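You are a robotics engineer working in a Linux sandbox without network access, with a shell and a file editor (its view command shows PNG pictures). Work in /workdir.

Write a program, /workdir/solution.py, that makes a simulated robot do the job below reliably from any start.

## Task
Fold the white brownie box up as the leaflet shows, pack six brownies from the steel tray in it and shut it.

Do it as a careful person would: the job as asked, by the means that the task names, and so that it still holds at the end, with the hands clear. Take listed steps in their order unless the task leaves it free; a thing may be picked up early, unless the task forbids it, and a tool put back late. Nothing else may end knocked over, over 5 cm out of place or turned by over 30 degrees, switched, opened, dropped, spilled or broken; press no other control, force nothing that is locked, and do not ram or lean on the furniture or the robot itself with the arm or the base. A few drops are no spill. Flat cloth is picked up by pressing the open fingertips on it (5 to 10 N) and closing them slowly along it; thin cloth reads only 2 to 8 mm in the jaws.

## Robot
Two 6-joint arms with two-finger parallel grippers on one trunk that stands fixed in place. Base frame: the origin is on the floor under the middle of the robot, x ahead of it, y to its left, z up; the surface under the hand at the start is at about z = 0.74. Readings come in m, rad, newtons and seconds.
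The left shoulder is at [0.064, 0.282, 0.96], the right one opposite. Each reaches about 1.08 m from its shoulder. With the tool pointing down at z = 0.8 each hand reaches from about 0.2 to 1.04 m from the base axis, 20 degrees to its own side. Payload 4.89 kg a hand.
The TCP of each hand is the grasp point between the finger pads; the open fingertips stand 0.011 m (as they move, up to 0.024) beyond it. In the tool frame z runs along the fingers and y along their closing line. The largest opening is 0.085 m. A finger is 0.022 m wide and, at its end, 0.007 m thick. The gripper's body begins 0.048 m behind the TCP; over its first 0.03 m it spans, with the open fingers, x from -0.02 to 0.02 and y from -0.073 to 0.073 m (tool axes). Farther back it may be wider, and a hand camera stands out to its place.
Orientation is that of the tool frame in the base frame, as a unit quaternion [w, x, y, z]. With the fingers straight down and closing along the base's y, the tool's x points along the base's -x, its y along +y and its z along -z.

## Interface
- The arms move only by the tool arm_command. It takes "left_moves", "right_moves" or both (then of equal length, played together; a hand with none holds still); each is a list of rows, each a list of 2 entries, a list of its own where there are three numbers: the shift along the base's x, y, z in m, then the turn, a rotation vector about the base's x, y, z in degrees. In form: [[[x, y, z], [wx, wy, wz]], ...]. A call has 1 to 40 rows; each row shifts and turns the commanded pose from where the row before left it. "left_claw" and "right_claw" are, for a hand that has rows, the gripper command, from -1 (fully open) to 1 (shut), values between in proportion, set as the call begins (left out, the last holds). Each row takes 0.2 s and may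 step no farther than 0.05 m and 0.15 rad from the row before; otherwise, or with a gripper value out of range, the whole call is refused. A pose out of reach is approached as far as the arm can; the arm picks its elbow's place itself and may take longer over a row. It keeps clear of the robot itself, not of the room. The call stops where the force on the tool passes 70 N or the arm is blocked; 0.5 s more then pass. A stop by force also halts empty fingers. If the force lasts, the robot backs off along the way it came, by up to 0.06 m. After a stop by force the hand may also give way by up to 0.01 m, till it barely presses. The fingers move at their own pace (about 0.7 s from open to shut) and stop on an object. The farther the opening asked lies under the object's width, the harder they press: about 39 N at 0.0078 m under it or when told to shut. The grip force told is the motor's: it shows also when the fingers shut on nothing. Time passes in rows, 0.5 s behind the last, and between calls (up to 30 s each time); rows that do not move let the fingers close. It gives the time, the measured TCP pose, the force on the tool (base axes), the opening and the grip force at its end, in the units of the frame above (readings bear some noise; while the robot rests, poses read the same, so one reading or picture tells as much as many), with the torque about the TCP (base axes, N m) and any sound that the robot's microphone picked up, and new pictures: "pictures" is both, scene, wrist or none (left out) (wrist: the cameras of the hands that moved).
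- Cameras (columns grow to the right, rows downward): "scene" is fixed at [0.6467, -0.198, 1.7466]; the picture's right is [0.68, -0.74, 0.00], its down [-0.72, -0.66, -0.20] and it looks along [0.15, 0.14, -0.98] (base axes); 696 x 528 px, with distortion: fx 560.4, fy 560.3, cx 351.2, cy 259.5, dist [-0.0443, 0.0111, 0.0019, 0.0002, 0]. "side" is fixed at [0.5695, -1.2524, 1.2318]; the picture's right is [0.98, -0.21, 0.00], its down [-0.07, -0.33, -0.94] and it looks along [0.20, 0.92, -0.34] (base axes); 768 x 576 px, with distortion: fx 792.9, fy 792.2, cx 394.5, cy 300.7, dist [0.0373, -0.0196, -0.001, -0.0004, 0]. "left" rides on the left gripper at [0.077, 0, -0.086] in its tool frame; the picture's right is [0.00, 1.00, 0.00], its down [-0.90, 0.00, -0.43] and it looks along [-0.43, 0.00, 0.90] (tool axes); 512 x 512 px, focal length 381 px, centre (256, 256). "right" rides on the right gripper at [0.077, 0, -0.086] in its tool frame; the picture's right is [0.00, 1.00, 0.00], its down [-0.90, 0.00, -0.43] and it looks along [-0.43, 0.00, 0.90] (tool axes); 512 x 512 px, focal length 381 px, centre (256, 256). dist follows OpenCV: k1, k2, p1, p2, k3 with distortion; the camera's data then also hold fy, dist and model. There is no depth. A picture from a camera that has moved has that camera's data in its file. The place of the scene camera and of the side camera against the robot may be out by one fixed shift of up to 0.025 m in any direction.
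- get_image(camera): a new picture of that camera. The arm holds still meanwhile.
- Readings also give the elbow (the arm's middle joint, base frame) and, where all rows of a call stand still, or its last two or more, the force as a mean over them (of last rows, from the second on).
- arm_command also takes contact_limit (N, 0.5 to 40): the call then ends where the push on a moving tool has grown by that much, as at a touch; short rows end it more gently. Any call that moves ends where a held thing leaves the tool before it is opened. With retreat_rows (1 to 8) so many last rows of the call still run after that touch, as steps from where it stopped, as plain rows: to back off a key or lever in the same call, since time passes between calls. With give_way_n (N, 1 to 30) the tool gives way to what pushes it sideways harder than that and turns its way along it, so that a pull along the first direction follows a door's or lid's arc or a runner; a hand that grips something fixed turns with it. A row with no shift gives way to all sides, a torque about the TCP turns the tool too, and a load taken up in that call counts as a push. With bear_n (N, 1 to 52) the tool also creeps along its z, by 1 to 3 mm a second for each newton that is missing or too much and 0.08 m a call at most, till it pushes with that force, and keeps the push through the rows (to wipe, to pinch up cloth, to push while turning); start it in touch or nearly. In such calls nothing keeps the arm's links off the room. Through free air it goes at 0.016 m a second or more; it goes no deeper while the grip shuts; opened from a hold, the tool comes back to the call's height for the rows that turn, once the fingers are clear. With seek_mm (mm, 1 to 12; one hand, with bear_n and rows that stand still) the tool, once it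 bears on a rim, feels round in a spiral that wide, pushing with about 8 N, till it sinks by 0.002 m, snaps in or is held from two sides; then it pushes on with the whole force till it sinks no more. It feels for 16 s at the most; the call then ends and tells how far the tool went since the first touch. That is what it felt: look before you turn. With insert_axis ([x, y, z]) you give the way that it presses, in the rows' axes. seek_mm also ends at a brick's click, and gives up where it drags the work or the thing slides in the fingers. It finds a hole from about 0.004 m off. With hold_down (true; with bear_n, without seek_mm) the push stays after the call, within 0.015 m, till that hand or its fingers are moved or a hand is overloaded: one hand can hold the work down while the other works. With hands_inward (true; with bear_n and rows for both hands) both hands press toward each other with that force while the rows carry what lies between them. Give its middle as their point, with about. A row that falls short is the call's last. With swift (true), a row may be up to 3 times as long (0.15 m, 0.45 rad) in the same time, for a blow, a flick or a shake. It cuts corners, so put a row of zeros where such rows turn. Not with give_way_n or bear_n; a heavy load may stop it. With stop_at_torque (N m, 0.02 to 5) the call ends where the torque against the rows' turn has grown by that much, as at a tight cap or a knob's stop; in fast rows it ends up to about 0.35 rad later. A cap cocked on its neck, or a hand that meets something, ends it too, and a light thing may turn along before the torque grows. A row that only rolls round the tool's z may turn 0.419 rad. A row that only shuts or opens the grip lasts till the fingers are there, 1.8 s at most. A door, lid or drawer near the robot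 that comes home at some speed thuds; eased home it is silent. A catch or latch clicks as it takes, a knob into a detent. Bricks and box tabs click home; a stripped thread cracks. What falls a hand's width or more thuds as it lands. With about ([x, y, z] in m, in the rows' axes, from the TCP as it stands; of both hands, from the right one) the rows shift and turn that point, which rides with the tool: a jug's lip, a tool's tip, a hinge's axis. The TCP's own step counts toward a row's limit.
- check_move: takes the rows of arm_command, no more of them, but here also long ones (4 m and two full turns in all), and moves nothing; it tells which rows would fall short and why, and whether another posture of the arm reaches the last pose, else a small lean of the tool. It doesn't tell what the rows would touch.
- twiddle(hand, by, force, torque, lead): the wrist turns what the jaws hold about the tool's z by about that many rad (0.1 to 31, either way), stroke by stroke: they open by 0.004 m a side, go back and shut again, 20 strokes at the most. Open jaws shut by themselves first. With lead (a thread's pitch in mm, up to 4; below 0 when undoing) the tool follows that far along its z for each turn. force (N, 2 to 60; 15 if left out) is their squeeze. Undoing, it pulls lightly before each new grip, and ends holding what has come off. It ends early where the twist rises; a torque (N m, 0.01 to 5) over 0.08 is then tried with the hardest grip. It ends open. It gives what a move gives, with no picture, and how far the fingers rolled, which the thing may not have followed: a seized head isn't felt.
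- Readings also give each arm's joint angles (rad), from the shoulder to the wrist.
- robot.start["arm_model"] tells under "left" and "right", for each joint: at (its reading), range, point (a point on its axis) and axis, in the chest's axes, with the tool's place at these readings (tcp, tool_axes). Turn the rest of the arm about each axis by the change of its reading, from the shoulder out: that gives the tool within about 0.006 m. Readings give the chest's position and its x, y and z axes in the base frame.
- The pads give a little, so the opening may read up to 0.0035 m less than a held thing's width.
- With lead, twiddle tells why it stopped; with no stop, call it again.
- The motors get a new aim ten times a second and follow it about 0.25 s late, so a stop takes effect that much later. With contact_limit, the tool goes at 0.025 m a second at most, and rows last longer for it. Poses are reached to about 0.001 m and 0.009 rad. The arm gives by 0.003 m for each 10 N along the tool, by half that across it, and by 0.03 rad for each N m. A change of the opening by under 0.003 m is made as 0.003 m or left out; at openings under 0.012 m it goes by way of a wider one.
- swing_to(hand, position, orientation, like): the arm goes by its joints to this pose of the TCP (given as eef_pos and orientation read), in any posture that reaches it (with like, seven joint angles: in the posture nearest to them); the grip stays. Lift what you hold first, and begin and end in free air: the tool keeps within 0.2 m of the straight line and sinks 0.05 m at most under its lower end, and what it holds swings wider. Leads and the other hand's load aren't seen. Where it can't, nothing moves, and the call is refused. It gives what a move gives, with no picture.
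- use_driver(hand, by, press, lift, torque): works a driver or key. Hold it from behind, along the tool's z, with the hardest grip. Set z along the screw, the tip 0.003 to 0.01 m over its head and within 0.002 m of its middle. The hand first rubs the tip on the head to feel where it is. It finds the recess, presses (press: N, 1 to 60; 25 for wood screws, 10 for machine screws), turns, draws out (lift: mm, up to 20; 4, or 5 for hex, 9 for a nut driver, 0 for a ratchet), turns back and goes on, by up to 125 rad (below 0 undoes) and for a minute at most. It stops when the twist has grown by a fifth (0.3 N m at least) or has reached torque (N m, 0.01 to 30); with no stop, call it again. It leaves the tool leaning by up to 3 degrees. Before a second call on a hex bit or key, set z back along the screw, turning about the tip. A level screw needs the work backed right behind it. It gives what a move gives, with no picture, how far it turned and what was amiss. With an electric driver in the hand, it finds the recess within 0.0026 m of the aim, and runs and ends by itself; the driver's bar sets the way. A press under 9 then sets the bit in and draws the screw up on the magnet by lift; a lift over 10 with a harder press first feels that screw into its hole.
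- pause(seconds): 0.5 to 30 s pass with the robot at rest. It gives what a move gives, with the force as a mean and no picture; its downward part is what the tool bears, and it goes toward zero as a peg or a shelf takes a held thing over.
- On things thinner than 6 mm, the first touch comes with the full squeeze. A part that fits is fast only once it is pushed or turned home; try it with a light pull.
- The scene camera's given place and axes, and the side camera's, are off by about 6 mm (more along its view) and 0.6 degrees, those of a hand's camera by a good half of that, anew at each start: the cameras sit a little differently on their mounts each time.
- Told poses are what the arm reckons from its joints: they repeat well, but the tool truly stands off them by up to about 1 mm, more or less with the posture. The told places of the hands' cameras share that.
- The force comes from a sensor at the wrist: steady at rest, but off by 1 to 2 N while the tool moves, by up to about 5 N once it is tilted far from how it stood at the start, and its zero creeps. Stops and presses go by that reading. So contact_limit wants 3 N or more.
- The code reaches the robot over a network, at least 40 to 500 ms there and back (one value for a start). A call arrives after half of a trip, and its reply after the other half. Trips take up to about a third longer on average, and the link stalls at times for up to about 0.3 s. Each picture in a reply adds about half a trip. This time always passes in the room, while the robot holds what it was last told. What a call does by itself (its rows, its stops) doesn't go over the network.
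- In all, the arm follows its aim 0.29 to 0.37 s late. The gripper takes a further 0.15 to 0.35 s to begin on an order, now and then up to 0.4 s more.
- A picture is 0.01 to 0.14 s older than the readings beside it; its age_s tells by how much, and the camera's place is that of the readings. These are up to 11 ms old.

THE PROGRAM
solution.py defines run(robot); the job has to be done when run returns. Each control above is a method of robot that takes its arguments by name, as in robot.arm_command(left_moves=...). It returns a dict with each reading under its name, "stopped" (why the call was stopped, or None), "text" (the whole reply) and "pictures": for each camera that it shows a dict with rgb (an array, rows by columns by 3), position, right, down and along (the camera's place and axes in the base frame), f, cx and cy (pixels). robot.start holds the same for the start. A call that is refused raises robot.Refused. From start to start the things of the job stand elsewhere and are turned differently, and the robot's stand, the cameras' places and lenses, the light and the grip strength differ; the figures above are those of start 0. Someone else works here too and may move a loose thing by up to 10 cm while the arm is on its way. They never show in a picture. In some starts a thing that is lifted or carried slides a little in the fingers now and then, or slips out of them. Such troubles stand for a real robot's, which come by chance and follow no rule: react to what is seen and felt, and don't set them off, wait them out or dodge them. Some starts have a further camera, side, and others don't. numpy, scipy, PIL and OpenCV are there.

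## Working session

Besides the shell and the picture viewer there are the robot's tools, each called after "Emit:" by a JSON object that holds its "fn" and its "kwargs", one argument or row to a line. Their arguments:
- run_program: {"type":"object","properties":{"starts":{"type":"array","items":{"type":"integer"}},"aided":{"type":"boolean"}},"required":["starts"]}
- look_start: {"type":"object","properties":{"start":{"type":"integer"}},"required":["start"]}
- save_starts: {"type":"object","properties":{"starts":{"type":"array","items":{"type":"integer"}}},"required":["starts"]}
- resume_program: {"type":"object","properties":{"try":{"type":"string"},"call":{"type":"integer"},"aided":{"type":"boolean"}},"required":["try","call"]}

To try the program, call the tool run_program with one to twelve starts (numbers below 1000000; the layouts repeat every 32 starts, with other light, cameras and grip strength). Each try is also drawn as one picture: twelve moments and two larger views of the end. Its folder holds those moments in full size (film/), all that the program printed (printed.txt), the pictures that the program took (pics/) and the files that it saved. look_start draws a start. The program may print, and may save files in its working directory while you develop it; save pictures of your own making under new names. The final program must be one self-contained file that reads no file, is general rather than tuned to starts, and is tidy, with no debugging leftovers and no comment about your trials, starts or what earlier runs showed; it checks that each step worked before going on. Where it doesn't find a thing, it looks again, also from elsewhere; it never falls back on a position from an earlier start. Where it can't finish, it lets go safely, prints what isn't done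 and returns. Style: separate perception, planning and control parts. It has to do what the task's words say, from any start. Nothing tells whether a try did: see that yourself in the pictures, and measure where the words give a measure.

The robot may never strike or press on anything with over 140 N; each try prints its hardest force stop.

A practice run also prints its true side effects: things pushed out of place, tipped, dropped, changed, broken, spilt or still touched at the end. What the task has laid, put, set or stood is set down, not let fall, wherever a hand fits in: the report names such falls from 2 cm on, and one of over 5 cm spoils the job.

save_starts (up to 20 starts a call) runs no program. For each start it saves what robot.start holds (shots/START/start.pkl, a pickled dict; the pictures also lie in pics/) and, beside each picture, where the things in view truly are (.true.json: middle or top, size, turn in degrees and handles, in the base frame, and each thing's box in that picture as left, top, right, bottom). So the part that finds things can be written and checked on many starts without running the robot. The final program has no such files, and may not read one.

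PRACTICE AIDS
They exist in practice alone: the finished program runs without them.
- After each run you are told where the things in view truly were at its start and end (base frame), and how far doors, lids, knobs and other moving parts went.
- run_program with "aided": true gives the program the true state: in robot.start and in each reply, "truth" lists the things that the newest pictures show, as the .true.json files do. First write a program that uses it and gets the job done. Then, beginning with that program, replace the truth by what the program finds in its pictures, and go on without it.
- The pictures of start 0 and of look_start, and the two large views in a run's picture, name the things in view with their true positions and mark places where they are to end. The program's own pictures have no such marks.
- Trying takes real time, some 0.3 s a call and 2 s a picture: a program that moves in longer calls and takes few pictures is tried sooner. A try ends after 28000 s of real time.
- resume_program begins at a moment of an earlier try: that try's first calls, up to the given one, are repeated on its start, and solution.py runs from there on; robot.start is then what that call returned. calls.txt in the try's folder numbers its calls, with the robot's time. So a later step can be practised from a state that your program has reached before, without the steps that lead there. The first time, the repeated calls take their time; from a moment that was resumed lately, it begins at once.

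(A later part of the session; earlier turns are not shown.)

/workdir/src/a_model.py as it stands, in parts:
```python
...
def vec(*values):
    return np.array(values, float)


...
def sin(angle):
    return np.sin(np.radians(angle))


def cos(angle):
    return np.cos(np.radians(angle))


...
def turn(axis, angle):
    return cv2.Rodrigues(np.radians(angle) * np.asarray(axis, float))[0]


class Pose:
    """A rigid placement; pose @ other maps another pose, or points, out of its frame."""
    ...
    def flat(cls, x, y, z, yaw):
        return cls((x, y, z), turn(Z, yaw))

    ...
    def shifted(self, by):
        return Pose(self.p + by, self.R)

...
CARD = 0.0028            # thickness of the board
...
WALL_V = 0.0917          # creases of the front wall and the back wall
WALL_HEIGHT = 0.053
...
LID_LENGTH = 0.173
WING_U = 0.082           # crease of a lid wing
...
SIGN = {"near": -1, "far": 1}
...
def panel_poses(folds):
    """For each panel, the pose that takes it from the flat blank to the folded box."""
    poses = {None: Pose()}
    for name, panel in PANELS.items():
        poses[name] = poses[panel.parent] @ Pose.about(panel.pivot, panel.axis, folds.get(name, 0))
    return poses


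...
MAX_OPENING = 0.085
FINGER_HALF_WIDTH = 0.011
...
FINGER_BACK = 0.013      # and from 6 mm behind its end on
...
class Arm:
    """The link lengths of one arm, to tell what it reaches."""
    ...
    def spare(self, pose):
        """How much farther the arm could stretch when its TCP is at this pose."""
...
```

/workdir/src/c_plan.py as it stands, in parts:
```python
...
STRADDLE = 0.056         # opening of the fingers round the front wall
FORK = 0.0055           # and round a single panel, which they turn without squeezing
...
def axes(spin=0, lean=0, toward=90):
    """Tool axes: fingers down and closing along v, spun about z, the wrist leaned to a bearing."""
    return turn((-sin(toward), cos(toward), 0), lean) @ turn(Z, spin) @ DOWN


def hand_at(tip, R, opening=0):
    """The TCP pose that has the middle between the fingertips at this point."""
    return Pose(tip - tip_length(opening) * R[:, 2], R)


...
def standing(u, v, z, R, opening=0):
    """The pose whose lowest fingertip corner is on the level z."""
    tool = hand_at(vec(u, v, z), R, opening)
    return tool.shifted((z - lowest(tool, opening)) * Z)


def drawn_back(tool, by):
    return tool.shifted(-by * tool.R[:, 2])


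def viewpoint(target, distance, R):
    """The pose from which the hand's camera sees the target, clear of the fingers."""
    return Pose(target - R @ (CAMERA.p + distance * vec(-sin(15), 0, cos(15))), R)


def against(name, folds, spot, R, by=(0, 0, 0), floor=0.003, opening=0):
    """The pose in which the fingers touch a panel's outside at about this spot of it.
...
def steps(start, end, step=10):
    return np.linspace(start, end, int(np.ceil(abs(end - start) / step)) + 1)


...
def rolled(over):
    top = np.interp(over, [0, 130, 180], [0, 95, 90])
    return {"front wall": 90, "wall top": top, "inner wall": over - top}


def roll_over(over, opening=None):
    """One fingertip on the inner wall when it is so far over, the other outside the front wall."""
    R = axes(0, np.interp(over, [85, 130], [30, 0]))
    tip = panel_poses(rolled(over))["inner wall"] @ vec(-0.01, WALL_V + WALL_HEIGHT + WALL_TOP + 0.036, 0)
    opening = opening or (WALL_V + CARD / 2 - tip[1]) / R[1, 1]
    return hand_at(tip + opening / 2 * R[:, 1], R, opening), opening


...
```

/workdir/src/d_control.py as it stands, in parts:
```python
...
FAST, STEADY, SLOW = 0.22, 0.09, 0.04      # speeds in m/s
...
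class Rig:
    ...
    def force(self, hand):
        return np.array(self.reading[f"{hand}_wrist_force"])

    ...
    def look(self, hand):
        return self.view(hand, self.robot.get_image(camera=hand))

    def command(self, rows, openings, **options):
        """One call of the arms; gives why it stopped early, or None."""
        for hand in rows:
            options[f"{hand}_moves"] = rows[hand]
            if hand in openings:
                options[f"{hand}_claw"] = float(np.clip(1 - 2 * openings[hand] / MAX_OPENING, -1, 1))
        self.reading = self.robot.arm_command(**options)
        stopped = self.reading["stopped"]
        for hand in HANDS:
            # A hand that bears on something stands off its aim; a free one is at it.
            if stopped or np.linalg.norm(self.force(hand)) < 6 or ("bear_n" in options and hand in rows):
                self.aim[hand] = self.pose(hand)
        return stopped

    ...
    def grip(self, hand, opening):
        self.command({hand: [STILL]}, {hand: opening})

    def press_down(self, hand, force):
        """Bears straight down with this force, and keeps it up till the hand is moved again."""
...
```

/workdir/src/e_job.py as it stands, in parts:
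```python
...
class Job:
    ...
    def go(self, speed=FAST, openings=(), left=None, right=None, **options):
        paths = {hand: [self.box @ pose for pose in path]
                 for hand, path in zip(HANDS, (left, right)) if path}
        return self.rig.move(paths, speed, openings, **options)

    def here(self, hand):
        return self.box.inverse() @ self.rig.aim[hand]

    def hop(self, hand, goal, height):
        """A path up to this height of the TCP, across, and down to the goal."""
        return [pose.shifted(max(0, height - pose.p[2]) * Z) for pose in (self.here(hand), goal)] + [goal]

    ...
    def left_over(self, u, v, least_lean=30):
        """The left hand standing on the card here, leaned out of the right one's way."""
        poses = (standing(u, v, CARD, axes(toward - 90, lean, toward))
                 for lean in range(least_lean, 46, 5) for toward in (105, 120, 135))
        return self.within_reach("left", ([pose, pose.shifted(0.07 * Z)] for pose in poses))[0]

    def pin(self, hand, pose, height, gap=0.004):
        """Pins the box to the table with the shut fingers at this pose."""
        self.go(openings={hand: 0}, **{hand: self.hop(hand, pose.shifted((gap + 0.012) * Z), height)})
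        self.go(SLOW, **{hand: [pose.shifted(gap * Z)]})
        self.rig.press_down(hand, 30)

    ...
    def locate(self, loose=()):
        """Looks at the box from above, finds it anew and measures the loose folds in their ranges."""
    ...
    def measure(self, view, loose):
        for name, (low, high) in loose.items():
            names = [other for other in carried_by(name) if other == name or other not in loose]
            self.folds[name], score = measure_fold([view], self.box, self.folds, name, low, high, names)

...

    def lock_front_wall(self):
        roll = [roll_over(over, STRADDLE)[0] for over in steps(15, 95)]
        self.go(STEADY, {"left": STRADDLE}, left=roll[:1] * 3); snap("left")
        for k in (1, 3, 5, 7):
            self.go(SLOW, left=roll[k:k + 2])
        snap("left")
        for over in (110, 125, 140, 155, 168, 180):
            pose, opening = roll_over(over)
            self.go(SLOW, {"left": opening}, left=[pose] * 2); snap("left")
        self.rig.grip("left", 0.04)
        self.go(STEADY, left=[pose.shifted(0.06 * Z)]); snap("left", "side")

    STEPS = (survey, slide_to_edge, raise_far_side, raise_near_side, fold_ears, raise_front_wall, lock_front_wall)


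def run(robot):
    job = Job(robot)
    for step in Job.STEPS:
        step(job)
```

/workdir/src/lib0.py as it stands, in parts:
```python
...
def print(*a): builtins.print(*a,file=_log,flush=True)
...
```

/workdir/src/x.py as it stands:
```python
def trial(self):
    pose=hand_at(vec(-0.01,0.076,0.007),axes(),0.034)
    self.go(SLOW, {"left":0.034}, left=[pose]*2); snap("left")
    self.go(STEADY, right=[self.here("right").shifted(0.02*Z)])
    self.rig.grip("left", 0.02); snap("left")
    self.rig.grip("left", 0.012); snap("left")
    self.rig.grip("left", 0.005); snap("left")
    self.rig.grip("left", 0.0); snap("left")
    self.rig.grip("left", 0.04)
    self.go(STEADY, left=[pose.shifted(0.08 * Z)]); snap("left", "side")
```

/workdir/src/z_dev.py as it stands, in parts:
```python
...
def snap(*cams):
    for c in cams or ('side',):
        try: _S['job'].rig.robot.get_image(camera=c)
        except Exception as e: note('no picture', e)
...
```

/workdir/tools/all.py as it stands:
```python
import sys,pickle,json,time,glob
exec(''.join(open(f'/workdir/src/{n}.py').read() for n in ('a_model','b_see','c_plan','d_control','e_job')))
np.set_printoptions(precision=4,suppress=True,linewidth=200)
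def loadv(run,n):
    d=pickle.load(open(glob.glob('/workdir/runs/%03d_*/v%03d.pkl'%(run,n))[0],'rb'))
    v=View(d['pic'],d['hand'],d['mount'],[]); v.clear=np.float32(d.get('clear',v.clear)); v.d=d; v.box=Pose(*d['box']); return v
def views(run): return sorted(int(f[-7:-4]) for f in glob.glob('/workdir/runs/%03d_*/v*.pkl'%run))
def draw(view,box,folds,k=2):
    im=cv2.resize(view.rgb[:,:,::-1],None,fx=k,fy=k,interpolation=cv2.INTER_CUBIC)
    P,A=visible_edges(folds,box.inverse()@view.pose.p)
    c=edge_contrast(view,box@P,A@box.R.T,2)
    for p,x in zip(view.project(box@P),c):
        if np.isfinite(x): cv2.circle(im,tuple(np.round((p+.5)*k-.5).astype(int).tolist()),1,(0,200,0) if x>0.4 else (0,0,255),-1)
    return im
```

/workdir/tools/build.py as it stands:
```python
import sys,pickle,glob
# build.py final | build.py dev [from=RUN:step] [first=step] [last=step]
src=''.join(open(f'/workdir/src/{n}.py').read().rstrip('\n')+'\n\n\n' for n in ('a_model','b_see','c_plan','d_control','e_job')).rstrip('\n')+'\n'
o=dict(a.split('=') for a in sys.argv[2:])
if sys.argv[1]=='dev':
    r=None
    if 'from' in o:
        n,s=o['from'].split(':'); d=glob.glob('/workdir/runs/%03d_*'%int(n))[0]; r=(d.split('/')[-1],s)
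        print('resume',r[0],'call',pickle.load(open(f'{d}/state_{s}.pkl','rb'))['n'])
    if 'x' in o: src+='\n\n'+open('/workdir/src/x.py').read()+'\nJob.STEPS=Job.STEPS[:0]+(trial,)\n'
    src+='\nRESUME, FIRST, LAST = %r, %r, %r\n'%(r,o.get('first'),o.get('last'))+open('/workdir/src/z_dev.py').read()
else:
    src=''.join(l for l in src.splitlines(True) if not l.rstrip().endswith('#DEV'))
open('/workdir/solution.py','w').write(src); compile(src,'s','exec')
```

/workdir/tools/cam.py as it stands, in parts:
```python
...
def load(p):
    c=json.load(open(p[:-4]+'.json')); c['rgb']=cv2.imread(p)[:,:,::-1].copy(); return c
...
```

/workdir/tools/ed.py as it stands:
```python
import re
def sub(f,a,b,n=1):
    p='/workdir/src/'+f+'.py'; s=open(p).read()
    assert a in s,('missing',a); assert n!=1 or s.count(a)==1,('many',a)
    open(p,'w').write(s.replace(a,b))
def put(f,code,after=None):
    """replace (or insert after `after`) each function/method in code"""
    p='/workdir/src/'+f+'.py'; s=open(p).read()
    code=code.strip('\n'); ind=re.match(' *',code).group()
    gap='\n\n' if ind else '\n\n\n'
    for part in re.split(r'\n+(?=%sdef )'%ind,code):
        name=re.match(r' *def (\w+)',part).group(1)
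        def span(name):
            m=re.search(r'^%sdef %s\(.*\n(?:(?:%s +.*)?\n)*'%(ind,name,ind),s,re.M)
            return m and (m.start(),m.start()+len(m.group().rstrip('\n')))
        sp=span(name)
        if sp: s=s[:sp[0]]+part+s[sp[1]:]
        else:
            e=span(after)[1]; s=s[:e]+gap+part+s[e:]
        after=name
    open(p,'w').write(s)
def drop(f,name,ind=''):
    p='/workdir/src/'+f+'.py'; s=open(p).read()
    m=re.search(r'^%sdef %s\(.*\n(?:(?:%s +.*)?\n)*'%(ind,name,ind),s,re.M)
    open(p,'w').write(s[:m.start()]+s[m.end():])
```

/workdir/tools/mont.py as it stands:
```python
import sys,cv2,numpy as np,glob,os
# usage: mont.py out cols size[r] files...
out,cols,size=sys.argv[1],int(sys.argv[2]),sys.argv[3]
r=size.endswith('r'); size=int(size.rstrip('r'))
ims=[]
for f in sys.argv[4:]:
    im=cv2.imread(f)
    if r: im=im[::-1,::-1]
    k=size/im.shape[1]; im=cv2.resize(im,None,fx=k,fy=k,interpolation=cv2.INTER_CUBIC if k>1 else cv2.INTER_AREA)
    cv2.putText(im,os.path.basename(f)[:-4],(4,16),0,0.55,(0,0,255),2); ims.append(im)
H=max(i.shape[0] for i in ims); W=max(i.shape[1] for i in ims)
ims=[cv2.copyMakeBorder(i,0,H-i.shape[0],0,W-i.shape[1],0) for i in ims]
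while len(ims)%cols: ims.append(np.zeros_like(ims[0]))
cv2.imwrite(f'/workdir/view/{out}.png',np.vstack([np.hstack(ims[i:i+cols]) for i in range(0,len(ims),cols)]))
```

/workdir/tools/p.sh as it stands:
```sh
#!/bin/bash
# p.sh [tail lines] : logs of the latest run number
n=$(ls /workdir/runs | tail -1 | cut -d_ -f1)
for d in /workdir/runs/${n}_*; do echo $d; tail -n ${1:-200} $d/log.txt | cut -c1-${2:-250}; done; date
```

View /workdir/view/a.png

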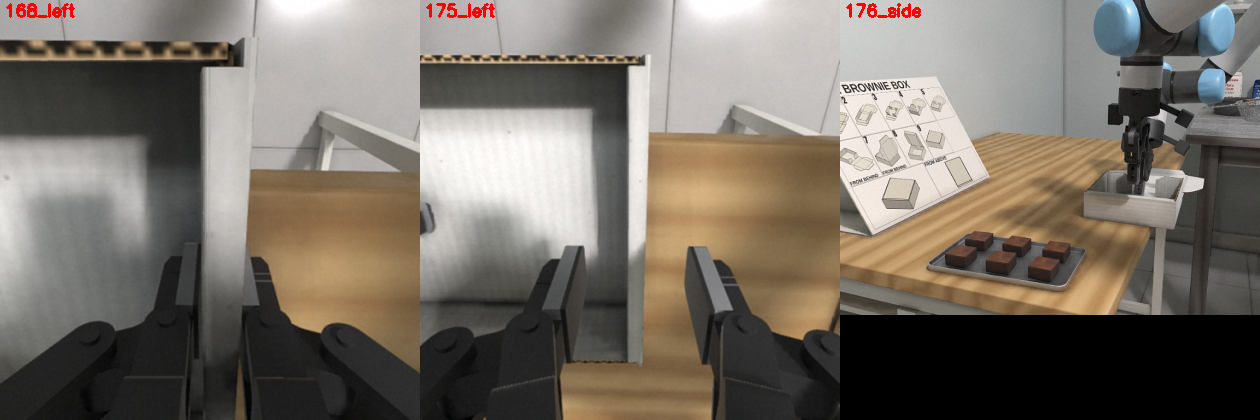

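```bash
cd /workdir && cat > /tmp/e.py <<'E'
exec(open('/workdir/tools/ed.py').read())
sub('d_control','self.force(hand)) < 6','self.force(hand)) < 3')
put('c_plan','''
def back_wall_arc(start, end):
    """The fingers carry the lid up by the rim of its near wing, which is off the table."""
    return [against("near wing", {"back wall": min(angle, 90), "lid": max(angle - 90, 0)}, (-0.1265, -0.265),
                    axes(0, 45, 180), (-FINGER_HALF_WIDTH * cos(angle), FINGER_BACK * sin(angle), -0.02), -1)
            for angle in steps(start, end, 8)]

def astride(name, folds, tip, slant, opening):
    """The fingers on both faces of a panel of the lid, come from its end and aslant from outside."""
    R = turn(Z, slant) @ np.column_stack([-U, Z, V])
    return panel_poses(folds)[name] @ hand_at(vec(*tip), R, opening)

def wing_twist(side, folds, start, end):
    s, name = SIGN[side], f"{side} wing"
    return [astride(name, {**folds, name: angle}, (s * (WING_U + 0.024), -0.27, CARD / 2), 25 * s, FORK)
            for angle in steps(start, end)]

def wing_pinch(side, folds, inward, height, opening):
    """Fingertips so far in from the wing's crease, the inner one at this height over the lid."""
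    s = SIGN[side]
    return astride("lid", folds, (s * (WING_U - inward), -0.278, height - opening / 2), 25 * s, opening)

def flap_twist(folds, start, end):
    """The lid is lowered as its flap is bent, which keeps the hand from leaning far over."""
    tip = (0, -WALL_V - WALL_HEIGHT - LID_LENGTH - 0.018, CARD / 2)
    return [astride("flap", {**folds, "flap": angle, "back wall": np.interp(angle, [40, 130], [folds["back wall"], 15])},
                    tip, 0, FORK) for angle in steps(start, end)]
''',after='fork')
drop('c_plan','fork')
put('e_job','''
    def lock_front_wall(self):
        roll = [roll_over(over, STRADDLE)[0] for over in steps(15, 95)]
        self.go(STEADY, {"left": STRADDLE}, left=roll[:1] * 3)
        self.go(SLOW, left=roll)
        for over in (110, 125, 140):
            pose, opening = roll_over(over)
            self.go(SLOW, {"left": opening}, left=[pose] * 2)
        pinch = hand_at(vec(-0.01, WALL_V + CARD / 2 - 0.017, 0.006), axes(), 0.034)
        self.go(SLOW, {"left": 0.034}, left=[pinch])
        self.go(STEADY, right=[self.here("right").shifted(0.02 * Z)])
        self.rig.grip("left", 0.006)
        self.box = self.box @ Pose(-0.012 * V)
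        self.rig.grip("left", 0.03)
        self.folds.update(rolled(180))
        self.go(left=self.hop("left", self.left_over(0, 0.2).shifted(0.07 * Z), 0.1))
        self.locate()

    def seat_tabs(self):
        self.pin("right", standing(0.0, WALL_V - 0.005, WALL_HEIGHT + CARD, axes()), 0.1); snap("right")
        self.go(STEADY, right=[self.here("right").shifted(0.03 * Z)])

    def raise_back_wall(self):
        arc = back_wall_arc(-4, 106)
        self.go(openings={"right": 0}, right=self.hop("right", arc[0].shifted(-0.03 * U), 0.11))
        self.pin("left", self.left_over(0.02, -0.02), 0.1)
        self.go(STEADY, right=arc); snap()
        self.go(STEADY, right=back_wall_arc(106, 30))
        self.go(right=[self.here("right").shifted(-0.04 * U)])
        self.folds.update({"back wall": 48, "lid": 4})
        self.go(openings={"right": MAX_OPENING}, right=self.hop("right", viewpoint(vec(0, -0.2, 0.1), 0.35, axes()), 0.3))
        self.measure(self.rig.look("right"), {"back wall": (20, 90)})

    def fold_wings(self):
        for side in SIGN:
            twist = wing_twist(side, self.folds, 0, 125)
            self.go(openings={"right": 0.04}, right=self.hop("right", drawn_back(twist[0], 0.05), 0.26))
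            self.go(STEADY, right=twist[:1]); snap("right")
            self.rig.grip("right", FORK)
            self.go(STEADY, right=twist); snap("right", "side")
            self.go(STEADY, right=wing_twist(side, self.folds, 125, 60))
            self.rig.grip("right", 0.02)
            self.go(STEADY, right=[drawn_back(self.here("right"), 0.04)])
            self.go(STEADY, {"right": 0.04}, right=[wing_pinch(side, self.folds, inward, 0.028, 0.04) for inward in (-0.05, -0.005)]); snap("right")
            self.go(STEADY, {"right": 0.028}, right=[wing_pinch(side, self.folds, -0.005, 0.028, 0.028)] * 2)
            self.go(STEADY, right=[wing_pinch(side, self.folds, 0.022, 0.028, 0.028)])
            pinch = wing_pinch(side, self.folds, 0.022, 0.0136, 0.0136)
            self.go(STEADY, {"right": 0.0136}, right=[pinch] * 3); snap("right", "side")
            self.go(STEADY, {"right": 0.028}, right=[wing_pinch(side, self.folds, inward, 0.025, 0.028) for inward in (0.022, 0.022, -0.04)])

    def fold_flap(self):
        twist = flap_twist(self.folds, 0, 135)
        self.go(openings={"right": 0.05}, right=self.hop("right", drawn_back(twist[0], 0.05), 0.26))
        self.go(STEADY, right=twist[:1]); snap("right")
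        self.rig.grip("right", FORK)
        self.go(STEADY, right=twist); snap("right", "side")
        self.go(STEADY, right=flap_twist(self.folds, 135, 62))
        self.rig.grip("right", 0.03)
        self.go(STEADY, right=[drawn_back(self.here("right"), 0.05)]); snap()
''',after='lock_front_wall')
sub('e_job','raise_front_wall, lock_front_wall)','raise_front_wall, lock_front_wall,\n             seat_tabs, raise_back_wall, fold_wings, fold_flap)')
E
python3 /tmp/e.py && cat tools/table.py | head -20; cat > /tmp/t.py <<'E'
exec(open('/workdir/tools/all.py').read())
st=pickle.load(open('shots/19/start.pkl','rb')); A=Arm(st,'right')
for x,y in ((.64,-.15),(.725,-.25),(.725,-.05)):
  for b in (30,48,70):
    box=Pose.flat(x,y,.74,0); f={'back wall':b,'lid':4}
    print(x,y,b,[round(min(A.spare(box@p) for p in P),3) for P in ([drawn_back(wing_twist('far',f,0,0)[0],.05)],wing_twist('far',f,0,125),[wing_pinch('far',f,-.05,.028,.04)],flap_twist(f,0,135))])
E
python3 /tmp/t.py;  python3 tools/build.py dev from=23:lock_front_wall
```

```text
import json,pickle,numpy as np
P={}
for s in range(32):
    d=json.load(open(f'shots/{s}/pics/000_scene.true.json'))['things']
    st=pickle.load(open(f'shots/{s}/start.pkl','rb'))
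    T={}
    for x in d: T.setdefault(x['name'],[]).append(x)
    b=T['white brownie box'][0]; t=T.get('steel tray',[{}])[0]; br=T['brownie']
    bc=np.mean([x['centre'] for x in br],0)
    print(s,'box',b['centre'],b['size'],b['yaw'],'tray',t.get('centre'),t.get('yaw'),'n',len(br),bc.round(3),br[0]['size'],len(st['pictures']))
    a=np.radians(b['yaw']); R=np.array([[np.cos(a),-np.sin(a),0],[np.sin(a),np.cos(a),0],[0,0,1]])
    for k,v in T.items():
        v=v[0]
        if 'pivot' in v:
            P.setdefault(k,[]).append(np.r_[R.T@(np.array(v['centre'])-b['centre']),R.T@(np.array(v['pivot'])-b['centre']),R.T@v['axis'],v['now'],v['shut_open'],R.T@(np.array(v.get('handles',[b['centre']])[0])-b['centre'])])
        elif k not in ('brownie','steel tray','white brownie box','white brownie box inside'): print(k,v)
np.set_printoptions(linewidth=200,suppress=True,precision=4)
for k,v in P.items(): print(k,len(v),np.mean(v,0), np.ptp(np.array(v)[:,9]))
0.64 -0.15 30 [np.float64(0.032), np.float64(0.066), np.float64(0.04), np.float64(0.262)]
0.64 -0.15 48 [np.float64(0.051), np.float64(0.084), np.float64(0.058), np.float64(0.286)]
0.64 -0.15 70 [np.float64(0.046), np.float64(0.08), np.float64(0.053), np.float64(0.245)]
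0.725 -0.25 30 [np.float64(-0.08), np.float64(-0.044), np.float64(-0.07), np.float64(0.14)]
0.725 -0.25 48 [np.float64(-0.051), np.float64(-0.016), np.float64(-0.042), np.float64(0.178)]
0.725 -0.25 70 [np.float64(-0.036), np.float64(-0.002), np.float64(-0.028), np.float64(0.196)]
0.725 -0.05 30 [np.float64(-0.028), np.float64(0.002), np.float64(-0.025), np.float64(0.18)]
0.725 -0.05 48 [np.float64(-0.021), np.float64(0.009), np.float64(-0.018), np.float64(0.18)]
0.725 -0.05 70 [np.float64(-0.043), np.float64(-0.015), np.float64(-0.039), np.float64(0.134)]
resume 023_start19 call 115
```

Emit:
{"fn": "resume_program", "kwargs": {
  "try": "023_start19",
  "call": 115,
  "aided": true
}}

```text
start 19: the program ran to its end; ended at 319 s after 75 calls; force stops 0; side effects: brownie box is still touched; picture: runs/028_start19/film.png
truly, at the start (base frame, m): white brownie box middle [0.846, -0.151, 0.741], turned 146.0 degrees; brownie middle [0.712, 0.121, 0.753], turned -87.0 degrees; white brownie box inside top [0.845, -0.152, 0.743], turned 146.0 degrees; brownie middle [0.709, 0.181, 0.753], turned -90.0 degrees; brownie middle [0.844, 0.188, 0.753], turned -87.0 degrees; brownie middle [0.776, 0.185, 0.753], turned -84.0 degrees; brownie middle [0.78, 0.125, 0.753], turned -90.0 degrees; brownie middle [0.848, 0.128, 0.753], turned -84.0 degrees; white brownie box right lid wing middle [0.629, -0.288, 0.741], turned to 0.0 degrees (shut 90.0, open 0.0); white brownie box right back ear middle [0.687, -0.185, 0.741], turned to 0.0 degrees (shut 90.0, open 0.0); white brownie box lid middle [0.717, -0.342, 0.741], turned to 0.0 degrees (shut 90.0, open 0.0); white brownie box lid flap middle [0.656, -0.432, 0.741], turned to 0.0 degrees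 (shut 90.0, open 0.0); steel tray middle [0.778, 0.155, 0.745], turned -87.0 degrees; white brownie box back wall middle [0.78, -0.249, 0.741], turned to -0.0 degrees (shut 90.0, open 0.0); white brownie box right side middle [0.752, -0.087, 0.741], turned to 0.0 degrees (shut 90.0, open 0.0); white brownie box left lid wing middle [0.8, -0.403, 0.741], turned to 0.0 degrees (shut 90.0, open 0.0)
truly, at the end (base frame, m): white brownie box middle [0.643, -0.165, 0.741], turned -179.0 degrees; brownie middle [0.712, 0.121, 0.753], turned -87.0 degrees; white brownie box inside top [0.643, -0.167, 0.743], turned -179.0 degrees; brownie middle [0.709, 0.181, 0.753], turned -90.0 degrees; brownie middle [0.844, 0.188, 0.753], turned -87.0 degrees; brownie middle [0.776, 0.185, 0.753], turned -84.0 degrees; brownie middle [0.78, 0.125, 0.753], turned -90.0 degrees; brownie middle [0.848, 0.128, 0.753], turned -84.0 degrees; white brownie box left side middle [0.729, -0.163, 0.768], turned to 90.3 degrees (shut 90.0, open 0.0); white brownie box left back ear middle [0.702, -0.255, 0.768], turned to 83.7 degrees (shut 90.0, open 0.0); white brownie box inner wall middle [0.641, -0.081, 0.768], turned to 84.4 degrees (shut 90.0, open 0.0); white brownie box front wall middle [0.641, -0.073, 0.768], turned to 89.5 degrees (shut 90.0, open 0.0); white brownie box wall top middle [0.641, -0.077, 0.794], turned to 94.8 degrees (shut 90.0, open 0.0); white brownie box right side middle [0.557, -0.167, 0.768], turned to 90.3 degrees (shut 90.0, open 0.0); white brownie box left front ear middle [0.698, -0.075, 0.768], turned to 89.6 degrees (shut 90.0, open 0.0); white brownie box right back ear middle [0.588, -0.258, 0.768], turned to 83.9 degrees (shut 90.0, open 0.0)
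truly, parts that move: white brownie box right lid wing turns from 90 (shut) to 0 (open) degrees: 0 at the start, -13.9 to 0 on the way, -10.6 at the end; white brownie box right back ear turns from 90 (shut) to 0 (open) degrees: 0 at the start, 0 to 84.1 on the way, 83.9 at the end; white brownie box lid turns from 90 (shut) to 0 (open) degrees: 0 at the start, 0 to 0.1 on the way, -0 at the end; white brownie box lid flap turns from 90 (shut) to 0 (open) degrees: 0 at the start, 0 to 0 on the way, 0 at the end; white brownie box back wall turns from 90 (shut) to 0 (open) degrees: -0 at the start, -0.1 to 0.2 on the way, 0 at the end; white brownie box right side turns from 90 (shut) to 0 (open) degrees: 0 at the start, 0 to 90.5 on the way, 90.3 at the end; white brownie box left lid wing turns from 90 (shut) to 0 (open) degrees: 0 at the start, 0 to 0 on the way, 0 at the end; white brownie box inner wall turns from 90 (shut) to 0 (open) degrees: 0.3 at the start, 0.1 to 109.1 on the way, 84.4 at the end
```

```bash
cd /workdir && tools/p.sh; ls runs/028*/pics | grep png | tr '\n' ' '
```

```text
/workdir/runs/028_start19
== lock_front_wall after call 115 real 30
#116 205s lock_front_wall L(-9 117 99.8) F(-1 -1 -2) w56.4 r:F(-4 1 29) B(0 1 0 y0 t0) nbe=84 ns=90 fbe=84 fs=90 fw=90 nfe=90 wt=10 iw=8 ffe=92
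#117 207s lock_front_wall L(-10 82 63.2) F(1 -0 2) w56.8 g1 B(1 1 0 y0 t0) wt=78 iw=12
#118 209s lock_front_wall L(-10 77 60.8) F(2 -1 2) w44.5 g1 wt=95
#119 210s lock_front_wall L(-10 77 57.5) F(-1 2 7) w36.4 g2 wt=98 iw=25
#120 211s lock_front_wall L(-10 78 52.9) F(-0 3 8) w31.6 g3 iw=38
#121 212s lock_front_wall L(-10 76 28.5) F(-0 -0 3) w35.2 g2 iw=52
#122 214s lock_front_wall R(5 -73 32.8) F(0 1 -1) w0.0 ffe=90
#123 216s lock_front_wall L(-9 76 28.8) F(-0 0 3) w9.2 g13 B(1 -13 1 y0 t0) wt=71 iw=109
#124 218s lock_front_wall L(-10 89 27.7) F(0 0 0) w30.4 B(1 0 1 y0 t0) wt=78 iw=101
#125 221s lock_front_wall L(-3 211 97.5) F(0 -2 -1) w30.4
#126 222s locate R(5 -60 94.6) F(0 0 -1) w0.0
#127 224s locate R(-27 -80 300.9) F(0 0 0) w85.2
   match 0.73 [ 0.6415 -0.1652] 0.8 err [ 0.5 -1.2]
   match 0.72 [ 0.6415 -0.1653] 0.8 err [ 0.5 -1.3]
== seat_tabs after call 128 real 63
#129 227s pin R(0 87 95.3) F(-0 0 1) w0.0 B(0 1 1 y0 t0)
#130 228s pin R(0 86 83.6) F(-0 0 1) w0.0
#131 230s pin R(0 87 78.8) F(-8 -3 27) w0.0 wt=95 iw=84 heard: click, click
#133 231s seat_tabs R(-0 86 95.4) F(-0 0 0) w0.0
== raise_back_wall after call 133 real 71
#134 234s raise_back_wall R(-159 -246 110.3) F(-1 1 0) w0.0 right hand out of reach, approached as far as the arm can: row 10 (row 10: the arm would meet the robot's body; short by 0.019 m and 0.035 rad)
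#135 236s pin L(17 -8 43.5) F(-0 -2 -1) w0.0
#136 237s pin L(17 -8 29.7) F(-0 -2 -1) w0.0
#137 239s pin L(17 -8 23.9) F(-7 3 28) w0.0 B(0 1 0 y0 t0)
#138 241s raise_back_wall R(-142 -260 9.0) F(-3 2 4) w0.0 B(1 1 0 y0 t0) nlw=-14 right hand out of reach, approached as far as the arm can: row 7 (row 7: the arm would meet the robot's body; short by 0.01 m and 0.0 rad)
#140 242s raise_back_wall R(-143 -272 10.1) F(-2 3 3) w0.0 nlw=-11 right hand out of reach, approached as far as the arm can: row 3 (row 3: the arm would meet the robot's body; short by 0.014 m and 0.0 rad)
#141 243s raise_back_wall R(-142 -272 10.1) F(-2 2 3) w0.0 right hand out of reach, approached as far as the arm can: row 1 (row 1: the arm would meet the robot's body; short by 0.04 m and 0.0 rad)
#142 247s raise_back_wall R(21 -223 282.9) F(-0 0 0) w85.2 B(1 0 0 y0 t0)
   fold back wall 38 (0.16)
== fold_wings after call 143 real 98
#144 251s fold_wings R(-138 -278 160.6) F(1 0 -1) w40.0
#145 253s fold_wings R(-116 -244 131.6) F(1 1 -0) w40.0
#147 254s fold_wings R(-116 -244 131.7) F(1 1 -1) w6.0
#148 260s fold_wings R(-63 -225 151.7) F(0 1 -1) w6.0
#151 264s fold_wings R(-99 -225 153.3) F(1 0 -0) w6.0
#152 266s fold_wings R(-99 -225 153.1) F(0 1 -0) w20.0
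#153 267s fold_wings R(-108 -243 188.8) F(0 1 -0) w20.0
#154 270s fold_wings R(-96 -243 140.9) F(1 2 -2) w40.0
#156 272s fold_wings R(-97 -242 145.1) F(1 1 -1) w27.9 B(2 0 0 y0 t0)
#157 273s fold_wings l:F(-2 1 28) R(-69 -241 145.9) F(1 0 -1) w27.9
#158 274s fold_wings R(-71 -246 140.4) F(0 1 -1) w13.3
#161 276s fold_wings R(-132 -243 143.1) F(1 1 -1) w27.9
#162 279s fold_wings R(138 -278 161.7) F(1 1 -2) w40.0
#163 281s fold_wings R(117 -245 131.2) F(2 1 -1) w40.0
#165 282s fold_wings R(116 -244 131.0) F(2 1 -1) w6.4
#166 288s fold_wings R(62 -225 152.5) F(0 1 -0) w6.4
#169 292s fold_wings R(100 -225 153.2) F(0 1 -0) w6.4
#170 293s fold_wings R(99 -225 152.7) F(0 1 -0) w20.4
#171 295s fold_wings R(109 -242 188.1) F(0 0 -1) w20.4
#172 298s fold_wings R(96 -245 140.1) F(2 0 -1) w40.4
#174 299s fold_wings R(97 -241 145.9) F(2 0 -2) w28.3
#175 300s fold_wings R(70 -241 145.6) F(1 1 -1) w28.3
#176 302s fold_wings R(70 -247 140.7) F(1 1 -1) w13.3
#179 304s fold_wings R(132 -243 142.9) F(1 1 -1) w28.3
== fold_flap after call 179 real 201
#180 306s fold_flap R(-0 -333 209.2) F(1 1 -1) w50.4
#181 308s fold_flap R(0 -294 176.3) F(1 0 -1) w50.4
#183 309s fold_flap R(1 -295 176.5) F(1 1 -1) w4.4
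#184 314s fold_flap R(1 -268 89.9) F(-1 1 1) w4.4
#187 317s fold_flap R(-1 -272 172.3) F(-1 0 0) w4.4
#188 318s fold_flap R(-0 -271 172.4) F(-1 0 0) w30.4
#189 319s fold_flap R(-1 -264 221.8) F(-0 1 1) w30.4
== end after call 190
real 231 {'nlw': -11, 'nbe': 84, 'lid': 0, 'lf': 0, 'bw': 0, 'ns': 90, 'flw': 0, 'fbe': 84, 'fs': 90, 'fw': 90, 'nfe': 90, 'wt': 95, 'iw': 84, 'ffe': 90}
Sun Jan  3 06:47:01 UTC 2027
145_side.png 160_right.png 164_right.png 172_side.png 177_right.png 180_right.png 184_right.png 185_side.png 190_right.png 194_right.png 195_side.png 200_right.png 203_right.png 204_side.png 210_right.png 214_right.png 215_side.png 220_right.png 223_right.png 224_side.png 228_side.png 
```

```bash
cd /workdir && cat > /tmp/e.py <<'E'
exec(open('/workdir/tools/ed.py').read())
put('c_plan','''
def back_wall_arc(start, end):
    """The fingers carry the lid up by the corner of its near wing, which is off the table."""
    return [against("near wing", {"back wall": min(angle, 90), "lid": max(angle - 90, 0)},
                    (-0.096, np.interp(angle, [30, 70], [-0.305, -0.285])), axes(0, 42, -90),
                    (0, FINGER_BACK, np.interp(angle, [30, 70], [-0.02, 0])), -1)
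            for angle in steps(start, end, 8)]

def astride(name, folds, tip, opening):
    """The fingers on both sides of the lid or of one of its panels, come from the lid's free end."""
    return panel_poses(folds)[name] @ hand_at(vec(*tip), np.column_stack([-U, Z, V]), opening)

def wing_twist(side, folds, start, end):
    s, name = SIGN[side], f"{side} wing"
    return [astride(name, {**folds, name: angle}, (s * (WING_U + 0.032), -0.274, CARD / 2), FORK)
            for angle in steps(start, end)]

def wing_pinch(side, folds, inward, height, opening):
    """Fingertips so far in from the wing's crease, the inner one at this height over the lid."""
    return astride("lid", folds, (SIGN[side] * (WING_U - inward), -0.282, height - opening / 2), opening)
''')
sub('c_plan','tip, 0, FORK)','tip, FORK)')
sub('e_job','''self.hop("right", arc[0].shifted(-0.03 * U), 0.11))
        self.pin("left", self.left_over(0.02''','''self.hop("right", arc[0].shifted(-0.03 * V), 0.11))
        self.pin("left", self.left_over(0.02''')
sub('e_job','self.here("right").shifted(-0.04 * U)','self.here("right").shifted(-0.07 * V - 0.02 * U)')
sub('e_job','0, 125)','0, 110)'); sub('e_job','125, 60)','110, 50)')
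E
python3 /tmp/e.py;  python3 tools/build.py dev from=28:raise_back_wall
```

```text
resume 028_start19 call 133
```

Emit:
{"fn": "resume_program", "kwargs": {
  "try": "028_start19",
  "call": 133,
  "aided": true
}}

```text
start 19: the program ran to its end; ended at 325 s after 57 calls; force stops 0; side effects: brownie box is still touched; picture: runs/029_start19/film.png
truly, at the start (base frame, m): white brownie box middle [0.846, -0.151, 0.741], turned 146.0 degrees; brownie middle [0.712, 0.121, 0.753], turned -87.0 degrees; white brownie box inside top [0.845, -0.152, 0.743], turned 146.0 degrees; brownie middle [0.709, 0.181, 0.753], turned -90.0 degrees; brownie middle [0.844, 0.188, 0.753], turned -87.0 degrees; brownie middle [0.776, 0.185, 0.753], turned -84.0 degrees; brownie middle [0.78, 0.125, 0.753], turned -90.0 degrees; brownie middle [0.848, 0.128, 0.753], turned -84.0 degrees; white brownie box right lid wing middle [0.629, -0.288, 0.741], turned to 0.0 degrees (shut 90.0, open 0.0); white brownie box right back ear middle [0.687, -0.185, 0.741], turned to 0.0 degrees (shut 90.0, open 0.0); white brownie box lid middle [0.717, -0.342, 0.741], turned to 0.0 degrees (shut 90.0, open 0.0); white brownie box lid flap middle [0.656, -0.432, 0.741], turned to 0.0 degrees (shut 90.0, open 0.0); steel tray middle [0.778, 0.155, 0.745], turned -87.0 degrees; white brownie box back wall middle [0.78, -0.249, 0.741], turned to -0.0 degrees (shut 90.0, open 0.0); white brownie box right side middle [0.752, -0.087, 0.741], turned to 0.0 degrees (shut 90.0, open 0.0); white brownie box left lid wing middle [0.8, -0.403, 0.741], turned to 0.0 degrees (shut 90.0, open 0.0)
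truly, at the end (base frame, m): white brownie box middle [0.642, -0.165, 0.741], turned -172.0 degrees; brownie middle [0.712, 0.121, 0.753], turned -87.0 degrees; white brownie box inside top [0.643, -0.166, 0.743], turned -172.0 degrees; brownie middle [0.709, 0.181, 0.753], turned -90.0 degrees; brownie middle [0.844, 0.188, 0.753], turned -87.0 degrees; brownie middle [0.776, 0.185, 0.753], turned -84.0 degrees; brownie middle [0.78, 0.125, 0.753], turned -90.0 degrees; brownie middle [0.848, 0.128, 0.753], turned -84.0 degrees; white brownie box left side middle [0.728, -0.153, 0.768], turned to 89.7 degrees (shut 90.0, open 0.0); white brownie box left back ear middle [0.712, -0.247, 0.768], turned to 84.7 degrees (shut 90.0, open 0.0); white brownie box inner wall middle [0.631, -0.081, 0.768], turned to 84.5 degrees (shut 90.0, open 0.0); white brownie box front wall middle [0.63, -0.074, 0.768], turned to 89.5 degrees (shut 90.0, open 0.0); white brownie box wall top middle [0.63, -0.077, 0.794], turned to 94.7 degrees (shut 90.0, open 0.0); white brownie box right side middle [0.557, -0.177, 0.768], turned to 89.7 degrees (shut 90.0, open 0.0); white brownie box back wall middle [0.658, -0.278, 0.755], turned to 29.9 degrees (shut 90.0, open 0.0); white brownie box right back ear middle [0.598, -0.263, 0.768], turned to 84.7 degrees (shut 90.0, open 0.0)
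truly, parts that move: white brownie box right lid wing turns from 90 (shut) to 0 (open) degrees: 0 at the start, 0 to 101.7 on the way, 51.5 at the end; white brownie box right back ear turns from 90 (shut) to 0 (open) degrees: 0 at the start, 0 to 84.7 on the way, 84.7 at the end; white brownie box lid turns from 90 (shut) to 0 (open) degrees: 0 at the start, -36.8 to 0.1 on the way, -36.8 at the end; white brownie box lid flap turns from 90 (shut) to 0 (open) degrees: 0 at the start, -1.5 to 11.5 on the way, 6.6 at the end; white brownie box back wall turns from 90 (shut) to 0 (open) degrees: -0 at the start, -0 to 90.5 on the way, 29.9 at the end; white brownie box right side turns from 90 (shut) to 0 (open) degrees: 0 at the start, 0 to 90.3 on the way, 89.7 at the end; white brownie box left lid wing turns from 90 (shut) to 0 (open) degrees: 0 at the start, 0 to 0 on the way, 0 at the end; white brownie box inner wall turns from 90 (shut) to 0 (open) degrees: 6 at the start, 6 to 109.1 on the way, 84.5 at the end
```

```bash
cd /workdir && tools/p.sh; ls runs/029*/pics | grep png | tr '\n' ' '
```

```text
/workdir/runs/029_start19
== raise_back_wall after call 133 real 40
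#134 235s raise_back_wall R(-96 -347 -22.8) F(1 0 -1) w0.0 B(0 1 1 y0 t0) nbe=84 ns=90 fbe=84 fs=90 fw=90 nfe=90 wt=95 iw=84 ffe=90
#135 237s pin L(17 -9 43.0) F(-0 -2 -1) w0.0
#136 238s pin L(17 -8 30.9) F(-0 -2 -1) w0.0
#137 240s pin L(17 -8 24.0) F(-7 2 28) w0.0 B(0 1 0 y0 t0)
#138 248s raise_back_wall R(-95 -78 196.8) F(1 -0 -1) w0.0 B(1 1 0 y0 t0) bw=90 fbe=90
#140 252s raise_back_wall R(-96 -289 101.1) F(1 1 -1) w0.0 fbe=85
#141 253s raise_back_wall R(-116 -360 101.1) F(1 1 -1) w0.0 bw=32
#142 256s raise_back_wall R(-13 -199 352.6) F(-0 1 1) w85.2
   fold back wall 30 (0.72)
== fold_wings after call 143 real 82
#144 260s fold_wings R(-114 -306 141.5) F(1 1 -2) w40.4 B(1 0 0 y0 t0)
#145 262s fold_wings R(-114 -265 113.4) F(2 1 -1) w40.4
#147 263s fold_wings R(-114 -265 112.9) F(1 1 -1) w4.8
#148 268s fold_wings l:F(-1 0 29) R(-72 -248 139.4) F(-2 -0 -1) w6.0 g2 B(2 0 0 y0 t0) nlw=102
#151 272s fold_wings R(-102 -251 133.7) F(4 1 -1) w5.2 g1 nlw=45
#152 273s fold_wings R(-102 -251 132.9) F(2 1 -2) w20.0
#153 274s fold_wings R(-102 -284 156.1) F(2 1 -1) w20.0
#154 277s fold_wings R(-88 -267 122.1) F(-6 -3 1) w40.0 g1 B(2 0 0 y1 t0) nlw=91
#156 278s fold_wings R(-87 -265 127.4) F(-3 -1 -0) w26.8 g1
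#157 280s fold_wings l:F(6 -0 29) R(-61 -265 128.6) F(-8 -6 2) w26.8 g1 B(4 -1 0 y6 t0) nlw=94
#158 281s fold_wings R(-60 -270 122.1) F(-4 -2 0) w12.3 g1 B(4 -1 0 y7 t0)
#161 284s fold_wings R(-121 -266 125.0) F(1 1 -2) w27.6 nlw=52
#162 287s fold_wings R(113 -306 141.6) F(2 1 -1) w40.4 B(3 -1 0 y6 t0)
#163 288s fold_wings l:F(-1 6 31) R(114 -267 114.7) F(2 -4 1) w41.2 g2 B(1 2 0 y7 t0) lf=12 bw=70 fbe=88
#165 290s fold_wings R(113 -267 114.3) F(-0 -4 0) w5.2 lf=7 bw=82
#166 295s fold_wings R(71 -247 138.8) F(2 1 -1) w4.4 B(1 1 0 y7 t0) bw=30 fbe=85
#169 298s fold_wings R(102 -252 133.4) F(1 1 -1) w4.4
#170 300s fold_wings R(102 -251 133.7) F(2 1 -1) w19.6
#171 301s fold_wings R(102 -285 156.7) F(2 1 -2) w19.6
#172 304s fold_wings R(87 -266 122.8) F(2 0 -2) w40.4
#174 305s fold_wings R(87 -264 127.3) F(2 1 -2) w27.6
#175 306s fold_wings R(60 -264 128.8) F(2 1 -2) w27.6
#176 307s fold_wings R(60 -268 122.6) F(1 1 -1) w13.7
#179 309s fold_wings R(122 -265 125.7) F(2 1 -2) w27.6
== fold_flap after call 179 real 185
#180 312s fold_flap R(-1 -358 176.3) F(1 1 -1) w50.4
#181 313s fold_flap R(1 -316 148.7) F(2 1 -2) w50.4
#183 315s fold_flap R(1 -316 148.8) F(2 0 -1) w4.8
#184 319s fold_flap R(1 -268 89.3) F(-1 1 2) w4.8 B(1 0 0 y7 t0) lid=-37
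#187 322s fold_flap R(-1 -287 155.0) F(-0 1 0) w4.8
#188 324s fold_flap R(-1 -287 154.7) F(-0 0 0) w30.0
#189 325s fold_flap R(-1 -285 204.5) F(-0 0 1) w30.0
== end after call 190
real 213 {'nlw': 52, 'nbe': 84, 'lid': -37, 'lf': 7, 'bw': 30, 'ns': 90, 'flw': 0, 'fbe': 85, 'fs': 90, 'fw': 90, 'nfe': 90, 'wt': 95, 'iw': 84, 'ffe': 90}
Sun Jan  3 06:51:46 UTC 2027
174_side.png 179_right.png 182_right.png 186_right.png 187_side.png 192_right.png 196_right.png 197_side.png 202_right.png 205_right.png 206_side.png 212_right.png 216_right.png 217_side.png 221_right.png 225_right.png 226_side.png 230_side.png 
```

```bash
cd /workdir && python3 tools/mont.py a 3 420 runs/029*/pics/{179,182,186,192,196}_right.png runs/029*/pics/197_side.png
```

```text
(no output)
```

View /workdir/view/a.png

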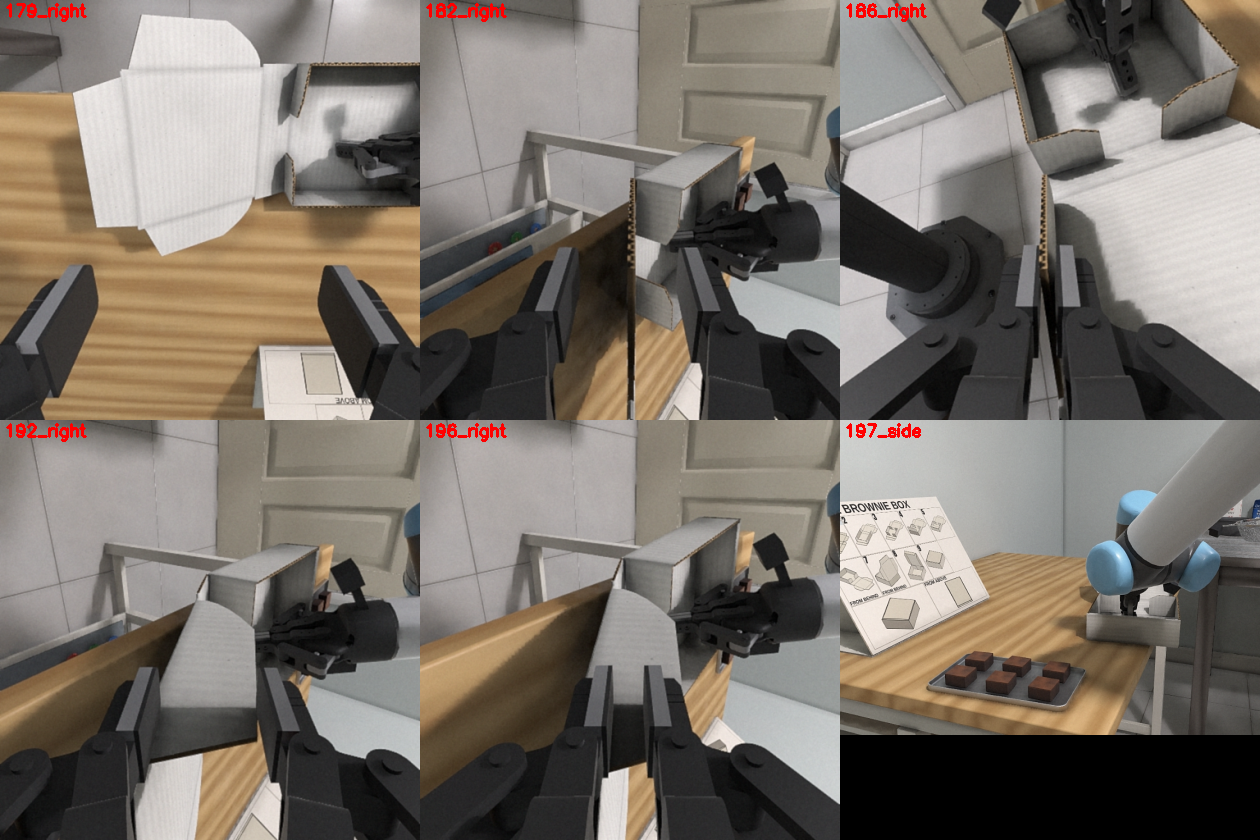

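```bash
cd /workdir && cat > /tmp/e.py <<'E'
exec(open('/workdir/tools/ed.py').read())
put('c_plan','''
def wing_pinch(side, folds, angle, opening=None):
    """One finger on the wing at this angle, the other behind the lid: pose and opening."""
    radius = 0.039 if angle <= 90 else np.interp(angle, [90, 160], [0.027, 0.033])
    outward = radius * cos(angle) + CARD / 2 * sin(angle) + FINGER_HALF_WIDTH
    height = radius * sin(angle) + CARD / 2 * (1 - cos(angle)) - FINGER_BACK * (angle <= 90)
    opening = opening or height
    return astride("lid", folds, (SIGN[side] * (WING_U + outward), -0.28, height - opening / 2), opening), opening
''')
put('e_job','''
    def pin(self, hand, pose, height, gap=0.004, force=30):
        """Pins the box to the table with the shut fingers at this pose."""
        self.go(openings={hand: 0}, **{hand: self.hop(hand, pose.shifted((gap + 0.012) * Z), height)})
        self.go(SLOW, **{hand: [pose.shifted(gap * Z)]})
        self.rig.press_down(hand, force)

    def look_at_lid(self, loose):
        self.go(openings={"right": MAX_OPENING}, right=self.hop("right", viewpoint(vec(0, -0.22, 0.08), 0.33, axes()), 0.22))
        self.measure(self.rig.look("right"), {"back wall": (10, 70), **loose})

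    def fold_wings(self):
        self.folds["lid"] = 0
        self.pin("left", self.left_over(0.02, -0.05), 0, force=40)
        for side in SIGN:
            twist = wing_twist(side, self.folds, 0, 110)
            self.go(openings={"right": 0.04}, right=self.hop("right", drawn_back(twist[0], 0.06), 0.2))
            self.go(STEADY, right=twist[:1])
            self.rig.grip("right", FORK)
            self.go(STEADY, right=twist + wing_twist(side, self.folds, 110, 55))
            self.rig.grip("right", 0.016)
            self.go(STEADY, right=[drawn_back(self.here("right"), 0.04)])
            sweep = [wing_pinch(side, self.folds, angle, 0.05)[0] for angle in steps(25, 90)]
            self.go(STEADY, {"right": 0.05}, right=[drawn_back(sweep[0], 0.04)] + sweep); snap("right")
            for angle in (105, 125, 145, 164):
                pose, opening = wing_pinch(side, self.folds, angle)
                self.go(SLOW, {"right": opening}, right=[pose] * 2)
            self.rig.grip("right", opening); snap("right")
            self.go(SLOW, {"right": 0.04}, right=[wing_pinch(side, self.folds, angle, 0.04)[0] for angle in (140, 120, 100, 60)])
            self.go(STEADY, right=[drawn_back(self.here("right"), 0.05)])
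            self.folds[f"{side} wing"] = 90
            self.look_at_lid({f"{side} wing": (30, 130)})
''',after='raise_back_wall')
sub('e_job','self.hop("right", drawn_back(twist[0], 0.05), 0.26)','self.hop("right", drawn_back(twist[0], 0.05), 0.2)')
E
python3 /tmp/e.py;  python3 tools/build.py dev from=29:fold_wings
```

```text
resume 029_start19 call 143
```

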